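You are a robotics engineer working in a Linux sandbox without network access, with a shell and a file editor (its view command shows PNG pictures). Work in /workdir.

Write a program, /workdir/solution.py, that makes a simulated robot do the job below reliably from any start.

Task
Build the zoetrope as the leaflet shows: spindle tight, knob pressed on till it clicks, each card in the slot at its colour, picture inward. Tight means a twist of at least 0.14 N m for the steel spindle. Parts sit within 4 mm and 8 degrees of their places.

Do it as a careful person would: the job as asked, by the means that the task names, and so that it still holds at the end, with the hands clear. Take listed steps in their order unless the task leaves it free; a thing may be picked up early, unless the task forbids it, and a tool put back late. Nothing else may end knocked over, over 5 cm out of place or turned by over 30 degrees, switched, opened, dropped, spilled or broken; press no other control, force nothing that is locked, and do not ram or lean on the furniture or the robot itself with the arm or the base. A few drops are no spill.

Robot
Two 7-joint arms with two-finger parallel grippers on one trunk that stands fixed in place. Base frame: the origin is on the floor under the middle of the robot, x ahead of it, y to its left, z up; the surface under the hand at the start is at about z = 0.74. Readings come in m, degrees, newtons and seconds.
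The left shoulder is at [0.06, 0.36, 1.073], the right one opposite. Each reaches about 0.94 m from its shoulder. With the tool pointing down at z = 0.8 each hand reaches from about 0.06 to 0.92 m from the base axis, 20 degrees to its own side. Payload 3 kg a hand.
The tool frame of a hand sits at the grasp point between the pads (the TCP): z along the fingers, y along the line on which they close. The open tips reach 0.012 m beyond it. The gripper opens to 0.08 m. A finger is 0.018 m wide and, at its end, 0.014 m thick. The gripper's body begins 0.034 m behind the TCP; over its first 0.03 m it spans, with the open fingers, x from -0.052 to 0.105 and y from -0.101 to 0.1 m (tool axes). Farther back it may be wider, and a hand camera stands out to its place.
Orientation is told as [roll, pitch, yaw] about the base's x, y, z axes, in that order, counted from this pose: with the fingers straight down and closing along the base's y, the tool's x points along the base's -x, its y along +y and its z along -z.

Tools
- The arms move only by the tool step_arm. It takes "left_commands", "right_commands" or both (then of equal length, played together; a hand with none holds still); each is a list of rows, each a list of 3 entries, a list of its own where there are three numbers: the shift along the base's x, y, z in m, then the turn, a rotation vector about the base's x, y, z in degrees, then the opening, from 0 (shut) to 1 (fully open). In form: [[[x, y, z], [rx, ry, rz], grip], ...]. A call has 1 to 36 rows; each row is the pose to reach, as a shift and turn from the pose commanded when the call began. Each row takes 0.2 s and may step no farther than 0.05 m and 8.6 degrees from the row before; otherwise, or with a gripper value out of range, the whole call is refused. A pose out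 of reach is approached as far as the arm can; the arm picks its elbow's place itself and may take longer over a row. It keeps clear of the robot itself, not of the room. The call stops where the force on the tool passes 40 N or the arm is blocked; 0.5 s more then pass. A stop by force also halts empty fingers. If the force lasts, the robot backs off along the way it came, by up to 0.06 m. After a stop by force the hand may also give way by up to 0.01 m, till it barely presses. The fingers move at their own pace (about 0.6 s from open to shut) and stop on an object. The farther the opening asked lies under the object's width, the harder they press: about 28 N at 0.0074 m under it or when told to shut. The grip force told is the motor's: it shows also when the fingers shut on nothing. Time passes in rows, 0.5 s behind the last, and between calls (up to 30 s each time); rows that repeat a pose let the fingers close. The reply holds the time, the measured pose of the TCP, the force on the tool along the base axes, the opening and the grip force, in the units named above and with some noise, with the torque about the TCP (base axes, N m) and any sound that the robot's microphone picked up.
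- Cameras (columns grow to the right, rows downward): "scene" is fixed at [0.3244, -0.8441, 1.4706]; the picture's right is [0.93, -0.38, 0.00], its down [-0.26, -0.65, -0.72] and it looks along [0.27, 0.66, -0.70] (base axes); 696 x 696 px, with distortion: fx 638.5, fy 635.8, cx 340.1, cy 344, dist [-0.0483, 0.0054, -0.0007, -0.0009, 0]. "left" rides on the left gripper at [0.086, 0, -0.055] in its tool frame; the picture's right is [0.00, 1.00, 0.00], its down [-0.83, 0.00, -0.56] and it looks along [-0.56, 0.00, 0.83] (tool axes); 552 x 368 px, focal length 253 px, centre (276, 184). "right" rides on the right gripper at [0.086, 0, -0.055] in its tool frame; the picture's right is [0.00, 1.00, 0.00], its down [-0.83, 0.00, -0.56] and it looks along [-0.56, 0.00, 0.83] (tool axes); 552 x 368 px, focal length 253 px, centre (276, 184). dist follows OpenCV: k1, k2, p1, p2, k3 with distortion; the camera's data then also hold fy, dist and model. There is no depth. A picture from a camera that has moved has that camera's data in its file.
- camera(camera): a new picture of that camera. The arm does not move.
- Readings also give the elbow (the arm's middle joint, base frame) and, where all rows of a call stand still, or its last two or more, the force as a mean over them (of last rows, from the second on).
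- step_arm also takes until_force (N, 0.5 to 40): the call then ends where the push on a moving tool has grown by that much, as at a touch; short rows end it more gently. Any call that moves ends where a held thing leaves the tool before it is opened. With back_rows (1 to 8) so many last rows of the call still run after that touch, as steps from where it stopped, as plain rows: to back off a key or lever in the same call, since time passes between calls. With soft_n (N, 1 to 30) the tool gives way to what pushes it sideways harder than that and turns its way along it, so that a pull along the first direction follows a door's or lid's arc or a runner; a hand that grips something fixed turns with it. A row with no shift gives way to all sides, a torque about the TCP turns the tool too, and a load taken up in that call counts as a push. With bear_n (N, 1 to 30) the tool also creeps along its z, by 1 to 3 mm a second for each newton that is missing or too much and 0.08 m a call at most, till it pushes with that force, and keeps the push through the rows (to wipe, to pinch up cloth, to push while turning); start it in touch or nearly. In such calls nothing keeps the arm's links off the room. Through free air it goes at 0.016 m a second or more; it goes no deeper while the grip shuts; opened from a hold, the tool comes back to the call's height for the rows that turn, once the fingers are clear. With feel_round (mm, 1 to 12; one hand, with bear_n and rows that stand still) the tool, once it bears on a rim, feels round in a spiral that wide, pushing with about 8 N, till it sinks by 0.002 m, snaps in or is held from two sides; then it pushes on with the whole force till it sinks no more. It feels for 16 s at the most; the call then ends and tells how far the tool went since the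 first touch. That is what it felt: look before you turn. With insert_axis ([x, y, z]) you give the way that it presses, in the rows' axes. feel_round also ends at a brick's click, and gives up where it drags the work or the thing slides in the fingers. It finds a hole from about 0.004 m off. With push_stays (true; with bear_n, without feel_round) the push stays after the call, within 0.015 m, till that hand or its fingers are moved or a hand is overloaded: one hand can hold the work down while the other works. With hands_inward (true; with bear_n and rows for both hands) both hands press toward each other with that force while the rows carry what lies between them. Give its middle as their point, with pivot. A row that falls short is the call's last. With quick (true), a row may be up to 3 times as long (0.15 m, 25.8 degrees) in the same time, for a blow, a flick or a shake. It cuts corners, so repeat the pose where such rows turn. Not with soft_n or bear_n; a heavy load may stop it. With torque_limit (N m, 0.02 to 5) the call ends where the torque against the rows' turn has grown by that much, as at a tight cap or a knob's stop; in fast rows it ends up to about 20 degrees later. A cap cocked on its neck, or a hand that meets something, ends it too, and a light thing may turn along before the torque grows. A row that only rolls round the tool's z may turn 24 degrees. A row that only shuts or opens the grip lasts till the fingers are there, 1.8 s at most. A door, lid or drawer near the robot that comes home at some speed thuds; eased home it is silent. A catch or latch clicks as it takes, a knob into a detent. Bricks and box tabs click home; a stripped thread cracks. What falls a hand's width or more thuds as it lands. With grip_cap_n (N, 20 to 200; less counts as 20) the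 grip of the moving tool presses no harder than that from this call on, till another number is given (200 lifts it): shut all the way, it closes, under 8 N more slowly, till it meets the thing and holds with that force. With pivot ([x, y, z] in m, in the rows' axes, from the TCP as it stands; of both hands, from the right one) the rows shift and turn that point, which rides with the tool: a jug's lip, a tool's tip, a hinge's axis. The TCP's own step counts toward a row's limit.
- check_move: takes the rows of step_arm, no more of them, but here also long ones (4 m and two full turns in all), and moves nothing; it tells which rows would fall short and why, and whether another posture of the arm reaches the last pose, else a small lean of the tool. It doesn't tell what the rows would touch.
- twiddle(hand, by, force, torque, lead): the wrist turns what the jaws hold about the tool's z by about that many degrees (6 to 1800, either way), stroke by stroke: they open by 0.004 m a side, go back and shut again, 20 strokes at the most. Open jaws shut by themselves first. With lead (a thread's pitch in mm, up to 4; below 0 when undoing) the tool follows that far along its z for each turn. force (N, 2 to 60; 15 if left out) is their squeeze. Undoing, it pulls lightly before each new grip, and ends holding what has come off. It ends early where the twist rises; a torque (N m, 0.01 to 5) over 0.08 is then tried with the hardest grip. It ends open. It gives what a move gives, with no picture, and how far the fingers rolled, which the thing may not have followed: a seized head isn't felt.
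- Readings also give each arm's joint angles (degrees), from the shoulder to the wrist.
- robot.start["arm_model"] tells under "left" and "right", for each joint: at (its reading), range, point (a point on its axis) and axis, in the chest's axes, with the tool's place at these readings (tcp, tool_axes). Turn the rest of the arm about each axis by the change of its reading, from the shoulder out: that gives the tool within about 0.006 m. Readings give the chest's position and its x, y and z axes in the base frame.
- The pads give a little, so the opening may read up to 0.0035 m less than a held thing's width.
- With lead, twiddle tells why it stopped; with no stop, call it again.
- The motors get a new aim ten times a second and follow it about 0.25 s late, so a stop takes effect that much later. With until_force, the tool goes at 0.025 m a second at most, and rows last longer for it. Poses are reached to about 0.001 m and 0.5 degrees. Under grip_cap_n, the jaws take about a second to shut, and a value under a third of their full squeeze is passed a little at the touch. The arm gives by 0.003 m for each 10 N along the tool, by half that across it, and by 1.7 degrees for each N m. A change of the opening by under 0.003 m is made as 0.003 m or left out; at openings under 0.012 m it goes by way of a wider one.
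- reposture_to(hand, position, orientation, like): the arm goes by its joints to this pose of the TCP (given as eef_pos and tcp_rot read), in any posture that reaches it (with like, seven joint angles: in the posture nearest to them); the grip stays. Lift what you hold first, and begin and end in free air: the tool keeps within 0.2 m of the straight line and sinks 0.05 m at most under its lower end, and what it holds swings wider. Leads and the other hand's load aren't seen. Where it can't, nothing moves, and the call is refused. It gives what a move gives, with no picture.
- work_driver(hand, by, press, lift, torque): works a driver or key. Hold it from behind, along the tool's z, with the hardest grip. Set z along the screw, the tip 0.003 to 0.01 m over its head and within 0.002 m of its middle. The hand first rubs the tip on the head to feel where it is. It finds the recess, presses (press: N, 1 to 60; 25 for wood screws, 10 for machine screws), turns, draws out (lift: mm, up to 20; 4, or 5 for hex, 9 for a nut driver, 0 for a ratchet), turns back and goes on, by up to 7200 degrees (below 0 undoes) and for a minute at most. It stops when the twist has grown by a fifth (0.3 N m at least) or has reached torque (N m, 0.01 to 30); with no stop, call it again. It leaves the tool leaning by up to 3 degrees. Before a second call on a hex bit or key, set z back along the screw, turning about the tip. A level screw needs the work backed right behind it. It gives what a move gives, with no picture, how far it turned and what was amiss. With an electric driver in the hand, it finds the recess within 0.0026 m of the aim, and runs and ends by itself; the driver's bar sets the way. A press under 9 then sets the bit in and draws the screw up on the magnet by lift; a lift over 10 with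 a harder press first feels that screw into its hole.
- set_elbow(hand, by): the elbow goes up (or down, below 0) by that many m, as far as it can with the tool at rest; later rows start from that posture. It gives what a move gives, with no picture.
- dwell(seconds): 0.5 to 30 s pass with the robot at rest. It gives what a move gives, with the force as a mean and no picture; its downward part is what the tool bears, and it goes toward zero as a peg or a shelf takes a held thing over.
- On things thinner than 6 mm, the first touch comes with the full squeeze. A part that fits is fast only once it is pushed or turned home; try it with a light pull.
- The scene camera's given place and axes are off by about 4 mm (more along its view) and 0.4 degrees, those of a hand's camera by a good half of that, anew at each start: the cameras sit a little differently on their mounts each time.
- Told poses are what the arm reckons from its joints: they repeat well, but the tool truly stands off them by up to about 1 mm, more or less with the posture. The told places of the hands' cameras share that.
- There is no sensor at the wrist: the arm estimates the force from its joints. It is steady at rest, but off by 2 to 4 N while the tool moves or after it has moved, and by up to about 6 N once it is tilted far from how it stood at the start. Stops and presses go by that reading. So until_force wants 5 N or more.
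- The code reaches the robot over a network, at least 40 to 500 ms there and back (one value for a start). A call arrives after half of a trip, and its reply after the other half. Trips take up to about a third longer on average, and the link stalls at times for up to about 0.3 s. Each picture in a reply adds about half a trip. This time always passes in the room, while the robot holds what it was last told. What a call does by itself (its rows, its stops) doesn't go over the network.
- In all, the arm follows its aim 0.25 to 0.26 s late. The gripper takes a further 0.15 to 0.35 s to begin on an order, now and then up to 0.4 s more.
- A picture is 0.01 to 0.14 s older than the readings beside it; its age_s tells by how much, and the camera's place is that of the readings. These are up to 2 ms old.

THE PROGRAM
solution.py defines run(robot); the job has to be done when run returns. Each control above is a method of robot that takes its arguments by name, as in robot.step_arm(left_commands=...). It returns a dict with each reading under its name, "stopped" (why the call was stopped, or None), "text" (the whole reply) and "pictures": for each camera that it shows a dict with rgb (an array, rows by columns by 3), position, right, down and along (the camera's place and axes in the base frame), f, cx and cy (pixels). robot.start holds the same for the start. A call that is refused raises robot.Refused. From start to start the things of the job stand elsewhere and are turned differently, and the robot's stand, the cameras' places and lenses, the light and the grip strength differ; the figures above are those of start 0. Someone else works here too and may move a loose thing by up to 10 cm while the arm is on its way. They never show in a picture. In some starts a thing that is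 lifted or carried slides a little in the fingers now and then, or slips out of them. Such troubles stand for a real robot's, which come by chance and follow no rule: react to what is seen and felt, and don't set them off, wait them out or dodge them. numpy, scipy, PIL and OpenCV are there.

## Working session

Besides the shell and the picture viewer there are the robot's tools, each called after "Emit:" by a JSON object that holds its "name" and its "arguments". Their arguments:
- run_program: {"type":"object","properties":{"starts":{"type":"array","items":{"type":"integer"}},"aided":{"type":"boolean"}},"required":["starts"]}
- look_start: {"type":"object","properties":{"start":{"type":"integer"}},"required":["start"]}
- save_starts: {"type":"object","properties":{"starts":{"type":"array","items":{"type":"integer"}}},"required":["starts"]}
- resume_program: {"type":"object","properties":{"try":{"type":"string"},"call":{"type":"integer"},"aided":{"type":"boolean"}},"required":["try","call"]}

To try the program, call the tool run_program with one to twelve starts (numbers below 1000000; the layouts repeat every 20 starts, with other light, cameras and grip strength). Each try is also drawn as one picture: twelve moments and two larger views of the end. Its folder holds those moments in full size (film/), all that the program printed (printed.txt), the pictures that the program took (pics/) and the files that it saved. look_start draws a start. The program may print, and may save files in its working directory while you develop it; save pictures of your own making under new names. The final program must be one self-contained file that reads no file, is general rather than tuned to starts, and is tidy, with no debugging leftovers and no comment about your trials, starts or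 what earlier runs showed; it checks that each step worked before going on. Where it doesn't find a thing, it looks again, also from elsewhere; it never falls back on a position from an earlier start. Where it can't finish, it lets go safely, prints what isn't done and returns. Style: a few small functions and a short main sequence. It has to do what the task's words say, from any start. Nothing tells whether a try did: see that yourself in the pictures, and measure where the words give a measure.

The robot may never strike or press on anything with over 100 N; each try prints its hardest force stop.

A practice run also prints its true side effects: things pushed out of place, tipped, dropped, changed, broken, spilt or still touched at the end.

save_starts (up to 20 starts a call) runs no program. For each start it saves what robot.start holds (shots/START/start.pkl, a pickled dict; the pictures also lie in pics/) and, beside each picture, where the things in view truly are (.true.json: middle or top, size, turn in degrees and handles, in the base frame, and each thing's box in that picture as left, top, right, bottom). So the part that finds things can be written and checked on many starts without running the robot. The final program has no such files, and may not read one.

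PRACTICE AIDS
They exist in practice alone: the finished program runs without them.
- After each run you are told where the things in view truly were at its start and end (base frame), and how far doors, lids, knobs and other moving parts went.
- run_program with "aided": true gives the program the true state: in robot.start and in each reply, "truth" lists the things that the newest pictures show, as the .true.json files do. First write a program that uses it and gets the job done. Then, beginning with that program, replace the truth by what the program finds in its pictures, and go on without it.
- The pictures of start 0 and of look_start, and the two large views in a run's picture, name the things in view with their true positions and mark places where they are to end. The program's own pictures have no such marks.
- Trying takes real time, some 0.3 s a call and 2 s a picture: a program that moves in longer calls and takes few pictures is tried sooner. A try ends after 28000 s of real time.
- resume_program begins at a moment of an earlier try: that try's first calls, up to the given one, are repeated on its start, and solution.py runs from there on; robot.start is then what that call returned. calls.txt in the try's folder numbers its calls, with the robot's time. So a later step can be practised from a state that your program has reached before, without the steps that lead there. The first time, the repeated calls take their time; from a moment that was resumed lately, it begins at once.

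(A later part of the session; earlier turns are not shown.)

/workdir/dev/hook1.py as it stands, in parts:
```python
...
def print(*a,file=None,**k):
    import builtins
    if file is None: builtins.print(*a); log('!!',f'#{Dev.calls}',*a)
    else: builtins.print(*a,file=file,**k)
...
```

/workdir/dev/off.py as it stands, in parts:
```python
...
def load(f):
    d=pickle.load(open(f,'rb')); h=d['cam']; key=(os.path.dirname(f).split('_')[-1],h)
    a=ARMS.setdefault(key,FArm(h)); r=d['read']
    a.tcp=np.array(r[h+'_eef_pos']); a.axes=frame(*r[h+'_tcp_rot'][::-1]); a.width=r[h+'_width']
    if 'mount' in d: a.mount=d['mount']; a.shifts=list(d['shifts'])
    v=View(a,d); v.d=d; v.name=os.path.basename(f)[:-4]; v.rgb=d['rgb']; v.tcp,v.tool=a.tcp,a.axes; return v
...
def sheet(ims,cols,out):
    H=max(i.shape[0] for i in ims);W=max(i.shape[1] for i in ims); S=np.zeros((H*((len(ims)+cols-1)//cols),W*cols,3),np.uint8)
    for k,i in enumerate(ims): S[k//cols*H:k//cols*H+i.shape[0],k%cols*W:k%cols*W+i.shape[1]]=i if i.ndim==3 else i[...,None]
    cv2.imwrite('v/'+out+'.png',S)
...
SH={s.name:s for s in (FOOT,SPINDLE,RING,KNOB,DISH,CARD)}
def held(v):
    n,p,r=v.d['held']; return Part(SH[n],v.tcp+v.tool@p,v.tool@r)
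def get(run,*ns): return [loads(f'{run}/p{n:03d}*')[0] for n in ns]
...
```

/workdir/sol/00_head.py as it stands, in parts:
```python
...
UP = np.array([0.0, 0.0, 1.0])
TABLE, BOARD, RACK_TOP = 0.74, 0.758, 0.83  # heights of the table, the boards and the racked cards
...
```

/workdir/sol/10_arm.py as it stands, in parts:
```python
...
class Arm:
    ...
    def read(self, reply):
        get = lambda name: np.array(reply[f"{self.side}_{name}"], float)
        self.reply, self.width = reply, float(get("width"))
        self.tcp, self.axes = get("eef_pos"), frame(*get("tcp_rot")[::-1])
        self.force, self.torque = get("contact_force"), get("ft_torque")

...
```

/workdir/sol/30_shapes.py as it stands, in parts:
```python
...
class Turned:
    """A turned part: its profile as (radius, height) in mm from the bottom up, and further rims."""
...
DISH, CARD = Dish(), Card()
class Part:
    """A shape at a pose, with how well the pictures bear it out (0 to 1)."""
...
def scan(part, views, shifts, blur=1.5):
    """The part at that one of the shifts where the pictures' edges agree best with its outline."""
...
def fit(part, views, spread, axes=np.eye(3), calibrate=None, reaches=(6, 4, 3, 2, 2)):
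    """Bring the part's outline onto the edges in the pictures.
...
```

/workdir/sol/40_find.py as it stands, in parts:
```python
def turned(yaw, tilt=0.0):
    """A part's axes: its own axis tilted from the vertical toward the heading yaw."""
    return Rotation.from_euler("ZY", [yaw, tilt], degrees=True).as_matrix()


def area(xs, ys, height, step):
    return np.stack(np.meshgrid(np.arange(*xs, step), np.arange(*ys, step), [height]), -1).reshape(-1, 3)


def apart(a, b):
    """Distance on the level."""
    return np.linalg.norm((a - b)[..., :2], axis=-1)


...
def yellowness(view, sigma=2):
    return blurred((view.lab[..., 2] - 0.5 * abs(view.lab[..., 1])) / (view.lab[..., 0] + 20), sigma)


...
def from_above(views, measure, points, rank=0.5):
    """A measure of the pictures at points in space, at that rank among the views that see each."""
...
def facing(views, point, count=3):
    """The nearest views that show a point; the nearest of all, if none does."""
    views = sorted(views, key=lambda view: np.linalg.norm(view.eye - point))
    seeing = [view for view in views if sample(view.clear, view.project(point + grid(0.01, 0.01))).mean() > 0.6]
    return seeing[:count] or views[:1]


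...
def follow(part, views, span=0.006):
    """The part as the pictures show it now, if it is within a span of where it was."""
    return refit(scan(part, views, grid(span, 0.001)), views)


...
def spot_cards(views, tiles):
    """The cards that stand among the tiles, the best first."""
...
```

View /workdir/v/a.png

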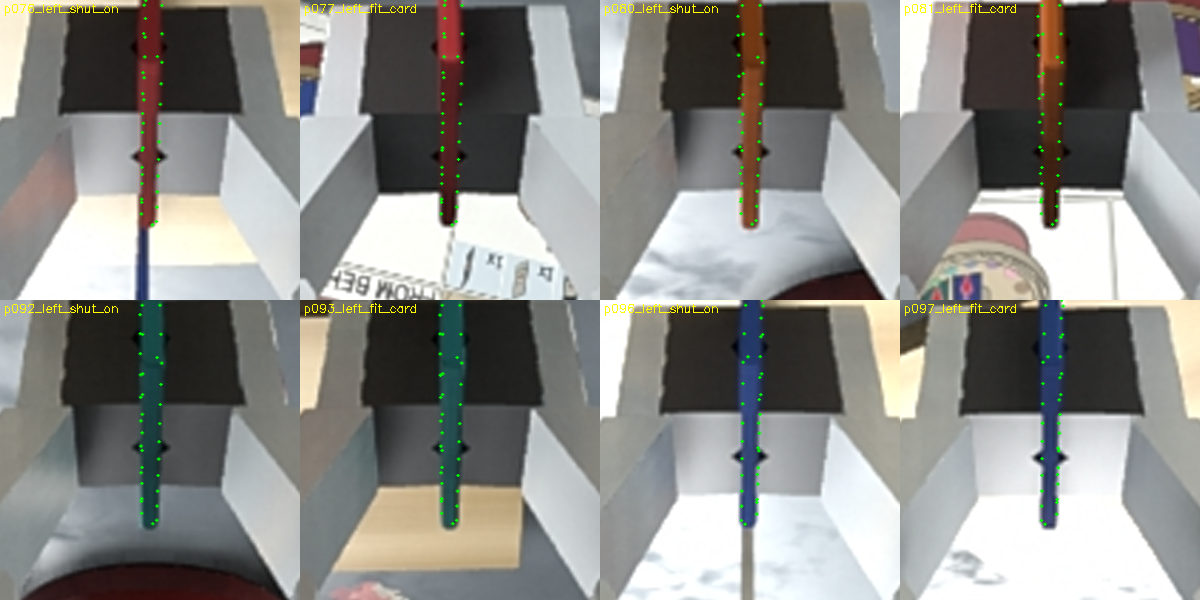

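Emit:
{"name": "resume_program", "arguments": {"try": "020_start18", "call": 21, "aided": true}}

```text
start 18: the program ran to its end; ended at 58 s after 6 calls; force stops 0; side effects: none; picture: runs/021_start18/film.png
truly, at the start (base frame, m): zoetrope foot middle [0.793, -0.007, 0.757], turned -127.0 degrees; brass bearing ring middle [0.63, -0.166, 0.763], turned 93.0 degrees; red zoetrope card middle [0.62, 0.454, 0.788], turned -96.0 degrees; orange zoetrope card middle [0.671, 0.304, 0.788], turned -96.0 degrees; yellow zoetrope card middle [0.81, 0.362, 0.788], turned -96.0 degrees; green zoetrope card middle [0.686, 0.447, 0.788], turned -96.0 degrees; teal zoetrope card middle [0.737, 0.297, 0.788], turned -96.0 degrees; blue zoetrope card middle [0.613, 0.382, 0.788], turned -96.0 degrees; purple zoetrope card middle [0.751, 0.44, 0.788], turned -96.0 degrees; pink zoetrope card middle [0.802, 0.29, 0.788], turned -96.0 degrees; brown zoetrope card middle [0.678, 0.375, 0.788], turned -96.0 degrees; grey zoetrope card middle [0.817, 0.433, 0.788], turned -96.0 degrees; white zoetrope card middle [0.605, 0.31, 0.788], turned -96.0 degrees; black zoetrope card middle [0.744, 0.368, 0.788], turned -96.0 degrees; slotted zoetrope dish middle [0.777, -0.334, 0.773], turned -119.0 degrees; steel spindle middle [0.581, -0.212, 0.786], turned -97.0 degrees
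truly, at the end (base frame, m): zoetrope foot middle [0.793, -0.007, 0.757], turned -127.0 degrees; brass bearing ring middle [0.63, -0.166, 0.763], turned 93.0 degrees; red zoetrope card middle [0.62, 0.454, 0.788], turned -96.0 degrees; orange zoetrope card middle [0.671, 0.304, 0.788], turned -96.0 degrees; yellow zoetrope card middle [0.81, 0.362, 0.788], turned -96.0 degrees; green zoetrope card middle [0.686, 0.447, 0.788], turned -96.0 degrees; teal zoetrope card middle [0.737, 0.297, 0.788], turned -96.0 degrees; blue zoetrope card middle [0.613, 0.382, 0.788], turned -96.0 degrees; purple zoetrope card middle [0.751, 0.44, 0.788], turned -96.0 degrees; pink zoetrope card middle [0.802, 0.29, 0.788], turned -96.0 degrees; brown zoetrope card middle [0.678, 0.375, 0.788], turned -96.0 degrees; grey zoetrope card middle [0.817, 0.433, 0.788], turned -96.0 degrees; white zoetrope card middle [0.605, 0.31, 0.788], turned -96.0 degrees; black zoetrope card middle [0.744, 0.368, 0.788], turned -96.0 degrees; slotted zoetrope dish middle [0.777, -0.334, 0.773], turned -119.0 degrees; steel spindle middle [0.581, -0.212, 0.786], turned -97.0 degrees
foot: the right arm does not reach
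foot: the right arm does not reach
foot: the right arm does not reach
foot: the right arm does not reach
foot: the right arm does not reach
```

```bash
cd /workdir; cut -c1-420 runs/021_start18/log.txt | head -12; python - <<'E'
import pickle
d=pickle.load(open('shots/18/start.pkl','rb')); import pprint
for j in d['arm_model']['right'].items(): print(j)
E
```

```text
== foot #21 t0 real0
      . 22 free l [0.4199, 0.4001, 1.0203] [0.0, 0.0, 0.1] w 0.0 F [-0.3, 2.2, -2.8] T 0.02 [-127.0, -97.0]
      REACH 23 right row 14 (row 14: the arm is stretched; short by 0.016 m and 1.0 degrees) [0.7537, -0.0319, 0.9312] [0.1, 9.6, 25.1] [26.8, 69.9, -5.8, 25.7, 5.4, 94.2, -0.8]
      . 23 free r [0.7537, -0.0319, 0.9312] [0.1, 9.6, 25.1] w 0.0 F [0.2, 0.4, -3.1] T 0.04 [-127.0, -97.0]
!! #23 foot: the right arm does not reach
      REACH 24 right row 1 (row 1: the arm is stretched; short by 0.015 m and 1.0 degrees) [0.7535, -0.0323, 0.9309] [0.1, 9.7, 25.1] [26.8, 69.9, -5.8, 25.6, 5.4, 94.3, -0.8]
      . 24 free r [0.7535, -0.0323, 0.9309] [0.1, 9.7, 25.1] w 0.0 F [0.1, 0.9, -3.2] T 0.08 [-127.0, -97.0]
!! #24 foot: the right arm does not reach
      REACH 25 right row 1 (row 1: the arm is stretched; short by 0.016 m and 1.0 degrees) [0.7535, -0.0323, 0.9309] [0.1, 9.7, 25.1] [26.8, 69.9, -5.8, 25.6, 5.4, 94.3, -0.8]
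      . 25 free r [0.7535, -0.0323, 0.9309] [0.1, 9.7, 25.1] w 0.0 F [0.3, 0.9, -3.0] T 0.08 [-127.0, -97.0]
!! #25 foot: the right arm does not reach
      REACH 26 right row 1 (row 1: the arm is stretched; short by 0.016 m and 1.0 degrees) [0.7535, -0.0323, 0.9309] [0.1, 9.7, 25.1] [26.8, 69.9, -5.8, 25.6, 5.4, 94.3, -0.8]
('at', [32.07, -13.87, 9.53, 132.82, 2.58, 60.81, 40.07])
('range', [[-164.0, 164.0], [-99.0, 99.0], [-164.0, 164.0], [6.0, 174.0], [-164.0, 164.0], [-33.0, 179.0], [-209.0, 119.0]])
('point', [[0.06, -0.36, 0.0], [0.06, -0.36, 0.0], [-0.0042, -0.4002, 0.3068], [0.0555, -0.3467, 0.3263], [0.3406, -0.1021, 0.2114], [0.3406, -0.1021, 0.2114], [0.408, -0.0454, 0.1046]])
('axis', [[0.0, 0.0, 1.0], [-0.5309, 0.8474, 0.0], [-0.2031, -0.1272, 0.9709], [-0.6598, 0.7504, -0.0397], [0.6687, 0.5622, -0.4866], [-0.6437, 0.7652, -0.0004], [0.0013, 0.0006, -1.0]])
('slides', [False, False, False, False, False, False, False])
('tcp', [0.4082, -0.0454, 0.0046])
('tool_axes', [[-1.0, 0.0, -0.0013], [0.0, 1.0, 0.0006], [0.0013, 0.0006, -1.0]])
```

```bash
cd /workdir; cat > /tmp/a.py <<'E'
exec(open('/workdir/dev/off.py').read())
def tool(v,p): return (p.pos-v.tcp)@v.tool, np.degrees(np.arctan2(*(v.tool.T@p.axis)[[0,2]]*[1,-1]))
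def sight(v,h,spread,off=0):
    p=Part(SH[h[0]],v.tcp+v.tool@h[1]+off*UP,v.tool@h[2])
    if p.shape is CARD:
        p.rot=v.tool@np.round(h[2]); 
    p=scan(p,[v],np.arange(-0.002,0.015,0.0005)[:,None]*-UP,1.0)
    return fit(p,[v],spread,v.tool,reaches=(4,3,2,2))
for spread in ([.0007,.0003,.002,.3,1,0],[.00015,.0003,.002,.2,.3,0]):
  print(spread)
  for run,pairs in [('020_start1',[(25,26),(41,42),(43,44),(56,57),(64,65),(70,71),(70,72),(76,77),(80,81),(84,85),(88,89),(92,93),(96,97),(100,101),(104,105)]),('020_start8',[(24,25),(38,39),(38,40),(45,46),(51,52),(51,53)]),('020_start4',[(25,26),(27,28)])]:
    for a,b in pairs:
        va,vb=get(run,a,b)
        if 'shut_on' not in va.name: va,vb=get(run,a+1,b+1)
        h=va.d['held']; pa=sight(va,h,spread); A=tool(va,pa)
        out=[]
        for off in (0,.006):
            pb=sight(vb,h,spread,off); B=tool(vb,pb); out.append(f'{((B[0]-A[0])*1000).round(1)} {B[1]-A[1]:.1f} s{pb.score:.2f}')
        print(run[-6:],a,h[0],'bias',((A[0]-h[1])*1000).round(1),f's{pa.score:.2f}','|',*out)
E
python /tmp/a.py
```

```text
[0.0007, 0.0003, 0.002, 0.3, 1, 0]
start1 25 spindle bias [ 1.1 -0.4 -1.3] s0.53 | [-0.7  1.   0.6] 2.6 s0.51 [-0.7  1.   0.6] 2.6 s0.51
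start1 41 spindle bias [-0.5 -0.1 -0.1] s0.47 | [0.8 0.2 0.8] -166.3 s0.49 [0.8 0.2 0.8] -166.3 s0.49
start1 43 spindle bias [0.9 0.2 0.2] s0.41 | [ 0.6 -0.5 -0.7] -3.9 s0.49 [ 0.6 -0.5 -0.7] -3.9 s0.49
start1 56 ring bias [ 0.5  0.2 -1.4] s0.61 | [-0.1 -0.3  0.1] -0.1 s0.61 [-0.1 -0.3  0.1] -0.1 s0.61
start1 64 dish bias [ 0.9  0.4 -1.4] s0.62 | [-0.5 -0.2 -0.1] -0.1 s0.60 [-0.5 -0.2 -0.1] -0.1 s0.60
start1 70 knob bias [-1.2  0.  -0.1] s0.48 | [-0.2 -0.1  1.1] -0.1 s0.47 [-0.2 -0.1  1.1] -0.1 s0.47
start1 70 knob bias [-1.2  0.  -0.1] s0.48 | [-0.4  0.1  1.1] -0.3 s0.49 [-0.4  0.1  1.1] -0.3 s0.49
start1 76 card bias [ 0.5 -0.2 -1. ] s0.64 | [ 0.2 -0.   9.9] 0.3 s0.65 [ 0.2 -0.   9.4] 0.2 s0.68
start1 80 card bias [ 0.6 -0.1 -1. ] s0.61 | [-0.   0.2 -0.4] -0.0 s0.61 [-0.   0.2 -0.4] -0.0 s0.61
start1 84 card bias [ 0.7 -0.  -0.5] s0.61 | [-0.2  0.3  9.2] -0.0 s0.61 [-0.1  0.3  8.9] -0.0 s0.61
start1 88 card bias [ 0.7  0.3 -0.7] s0.63 | [-0.4  0.   9.4] 1.1 s0.65 [-0.3  0.   9.4] 1.1 s0.65
start1 92 card bias [ 0.8 -0.1 -1.1] s0.63 | [-0.3  0.1 10.6] 0.4 s0.63 [-0.3  0.1  9.9] 0.3 s0.62
start1 96 card bias [ 0.4 -0.  -1. ] s0.64 | [ 0.3 -0.2 15.2] 0.1 s0.64 [ 0.3 -0.2  9.5] 0.1 s0.67
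start1 100 card bias [ 0.6 -0.3 -0. ] s0.66 | [-0.2 -0.1 -0. ] 0.7 s0.56 [-0.2 -0.1 -0. ] 0.7 s0.56
start1 104 card bias [ 1.   0.3 -1. ] s0.68 | [-0.6 -0.2 10.1] 0.3 s0.64 [-0.7 -0.2  8. ] 0.4 s0.64
start8 24 spindle bias [ 0.4 -0.  -1. ] s0.57 | [ 0.2  0.3 -0.4] 1.0 s0.55 [ 0.2  0.3 -0.4] 1.0 s0.55
start8 38 ring bias [ 1.   0.1 -1.4] s0.66 | [-0.2 -0.2  0.9] 0.4 s0.68 [-0.2 -0.2  0.9] 0.4 s0.68
start8 38 ring bias [ 1.   0.1 -1.4] s0.66 | [-0.5 -0.2  0.5] 0.5 s0.68 [-0.5 -0.2  0.5] 0.5 s0.68
start8 45 dish bias [ 0.7  0.1 -0.9] s0.61 | [-0.1 -0.3  0. ] -0.0 s0.61 [-0.1 -0.3  0. ] -0.0 s0.61
start8 51 knob bias [-1.4  0.   0.1] s0.48 | [ 0.1 -0.2  0.1] 0.4 s0.49 [ 0.1 -0.2  0.1] 0.3 s0.49
start8 51 knob bias [-1.4  0.   0.1] s0.48 | [-0.4 -0.2  0.1] 0.7 s0.49 [-0.3 -0.2  0. ] 0.7 s0.49
start4 25 spindle bias [ 1.4  0.2 -1.5] s0.58 | [-0.2  0.1  2.9] 26.1 s0.62 [-0.2  0.1  2.9] 26.1 s0.62
start4 27 spindle bias [ 2.8 -0.1 -1.4] s0.43 | [-1.   0.   1.5] 0.9 s0.50 [-1.   0.   1.5] 0.9 s0.50
[0.00015, 0.0003, 0.002, 0.2, 0.3, 0]
start1 25 spindle bias [ 0.2 -0.3 -0.6] s0.51 | [-0.1  0.9  0.1] 9.0 s0.51 [-0.1  0.9  0.1] 9.0 s0.51
start1 41 spindle bias [-0.1 -0.1 -0.4] s0.47 | [0.2 0.2 1.3] -161.6 s0.47 [0.2 0.2 1.3] -161.6 s0.47
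start1 43 spindle bias [ 1.4  0.3 -0.1] s0.40 | [-0.9 -0.4  1.2] -0.3 s0.41 [-0.9 -0.4  1.2] -0.3 s0.41
start1 56 ring bias [ 0.2  0.2 -1.2] s0.61 | [-0.  -0.3  0.1] -0.1 s0.62 [-0.  -0.3  0.1] -0.1 s0.62
start1 64 dish bias [ 0.8  0.3 -1.3] s0.62 | [-0.4 -0.2 -0.1] -0.1 s0.60 [-0.4 -0.2 -0.1] -0.1 s0.60
start1 70 knob bias [-0.1  0.1 -1.2] s0.46 | [ 0.  -0.2  0.9] 0.0 s0.36 [ 0.  -0.2  0.9] 0.0 s0.36
start1 70 knob bias [-0.1  0.1 -1.2] s0.46 | [0.  0.  0.5] 0.1 s0.41 [0.  0.  0.5] 0.1 s0.41
start1 76 card bias [ 0.  -0.2 -1. ] s0.64 | [-0.  -0.1 10. ] 0.0 s0.68 [-0.  -0.1  9.5] -0.0 s0.68
start1 80 card bias [ 0.  -0.1 -0.6] s0.61 | [-0.   0.2 -0.6] 0.0 s0.61 [-0.   0.2 -0.6] 0.0 s0.61
start1 84 card bias [ 0.   0.  -0.3] s0.63 | [-0.   0.2  9.2] 0.0 s0.62 [-0.   0.2  8.8] 0.0 s0.61
start1 88 card bias [ 0.   0.4 -0.6] s0.63 | [-0.  -0.   9.6] 0.1 s0.65 [-0.  -0.   9.6] 0.1 s0.65
start1 92 card bias [ 0.  -0.1 -0.6] s0.63 | [-0.   0.  10.3] 0.0 s0.63 [-0.   0.   9.6] 0.0 s0.62
start1 96 card bias [ 0.  0. -1.] s0.64 | [ 0.1 -0.2 14.8] -0.0 s0.64 [ 0.1 -0.2  9.5] -0.0 s0.67
start1 100 card bias [ 0.  -0.2  0.6] s0.65 | [-0.  -0.2 -0.3] 0.1 s0.56 [-0.  -0.2 -0.3] 0.1 s0.56
start1 104 card bias [ 0.1  0.2 -0.5] s0.66 | [-0.  -0.1  9.6] 0.0 s0.64 [-0.  -0.1  7.7] 0.0 s0.64
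start8 24 spindle bias [ 0.1  0.  -0.7] s0.57 | [-0.1  0.2  0.3] 0.3 s0.54 [-0.1  0.2  0.3] 0.3 s0.54
start8 38 ring bias [ 0.2  0.1 -0.9] s0.67 | [ 0.  -0.2  0.7] 0.1 s0.69 [ 0.  -0.2  0.7] 0.1 s0.69
start8 38 ring bias [ 0.2  0.1 -0.9] s0.67 | [-0.  -0.1  0.2] 0.1 s0.68 [-0.  -0.1  0.2] 0.1 s0.68
start8 45 dish bias [ 0.6  0.1 -0.9] s0.61 | [-0.1 -0.3  0.1] 0.0 s0.61 [-0.1 -0.3  0.1] 0.0 s0.61
start8 51 knob bias [-0.1  0.1 -1.3] s0.45 | [ 0.  -0.2  0.1] 0.1 s0.42 [ 0.1 -0.2  0. ] 0.1 s0.41
start8 51 knob bias [-0.1  0.1 -1.3] s0.45 | [ 0.  -0.3 -0.4] 0.1 s0.39 [ 0.  -0.3 -0.4] 0.1 s0.40
start4 25 spindle bias [ 0.2 -0.6 -0.6] s0.54 | [0.1 0.6 2.8] 17.3 s0.62 [0.1 0.6 2.8] 17.3 s0.62
start4 27 spindle bias [ 1.9 -0.1 -0. ] s0.41 | [-1.2  0.2  1.9] 0.2 s0.44 [-1.2  0.2  1.9] 0.2 s0.44
```

```bash
cd /workdir; cat > /tmp/a.py <<'E'
exec(open('/workdir/dev/off.py').read())
vs=get('020_start18',6,7,8,9)
ims=[]
for v in vs:
    im=np.ascontiguousarray(v.rgb[...,::-1]); ims.append(im)
sheet(ims,2,'a')
p=Part(CARD,[.817,.433,.83],turned(-6)); print([ (v.name,round(follow(p,[v]).score,2)) for v in vs]); print([v.name for v in facing(vs,p.pos)],follow(p,facing(vs,p.pos)).score)
tiles=area((0.42, 0.9), (0.03, 0.58), RACK_TOP, 0.042)
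wood = lambda view: cv2.dilate(yellowness(view), np.ones((25, 25)))
w=from_above(vs, wood, tiles - (RACK_TOP - BOARD) * UP); k=np.argsort(apart(tiles,p.pos))[:4]; print(tiles[k],w[k],(w>.15).sum())
t=time.time(); cs=spot_cards(vs,tiles); print([(c.pos[:2].round(2),round(c.score,2)) for c in cs],time.time()-t)
# knob profile
from scipy.optimize import minimize
sets=[get('020_start1',67,68,69,70),get('020_start8',48,49,50,51)]
P0=[[0.5356,-0.3973,0.767],[0.5319,-0.3545,0.767]]
held_=[get('020_start1',71)[0],get('020_start8',52)[0]]
def mk(x): return Turned('knob',.024,[(0,-9),(x[0],-9),(x[1],x[2]),(x[1],x[3]),(x[4],x[5]),(0,x[5])],[(4.2,-9),(x[0],-9)])
def cost(x):
    K=mk(x); s=0
    for vs,p in zip(sets,P0): s+=fit(Part(K,p),vs,[.002,.002,0,0,0,0],reaches=(3,2)).score*2
    for v in held_:
        h=held(v); s+=fit(Part(K,h.pos),[v],[.0007,.0005,.001,0,0,0],v.tool,reaches=(3,2)).score
    return -s/6
x=np.array([10.2,11.9,-7.2,2.6,9.4,8.4]); print(cost(x))
r=minimize(cost,x,method='Nelder-Mead',options=dict(maxfev=160,initial_simplex=np.vstack([x,x+np.diag([-1.5,-.3,1.5,1,.4,.6])]))); print(r.x,r.fun)
E
python /tmp/a.py
```

```text
[('p006_left_sweep', np.float64(0.0)), ('p007_left_sweep', np.float64(0.51)), ('p008_left_sweep', np.float64(0.61)), ('p009_left_sweep', np.float64(0.44))]
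['p008_left_sweep', 'p009_left_sweep'] 0.5678812564685696
[[0.798 0.45  0.83 ]
 [0.84  0.45  0.83 ]
 [0.798 0.408 0.83 ]
 [0.84  0.408 0.83 ]] [0.305  0.305  0.2783 0.3879] 56
[(array([0.67, 0.3 ]), np.float64(0.79)), (array([0.74, 0.29]), np.float64(0.79)), (array([0.62, 0.45]), np.float64(0.78)), (array([0.61, 0.38]), np.float64(0.77)), (array([0.68, 0.37]), np.float64(0.76)), (array([0.81, 0.36]), np.float64(0.74)), (array([0.74, 0.37]), np.float64(0.74)), (array([0.68, 0.44]), np.float64(0.74)), (array([0.8 , 0.29]), np.float64(0.73)), (array([0.75, 0.44]), np.float64(0.72)), (array([0.6 , 0.31]), np.float64(0.69)), (array([0.82, 0.43]), np.float64(0.57)), (array([0.82, 0.25]), np.float64(0.42))] 5.264119386672974
-0.6459714788373516
[ 9.3841 11.7358 -5.7162  2.7259  9.6624  7.5353] -0.7199275847149881
```

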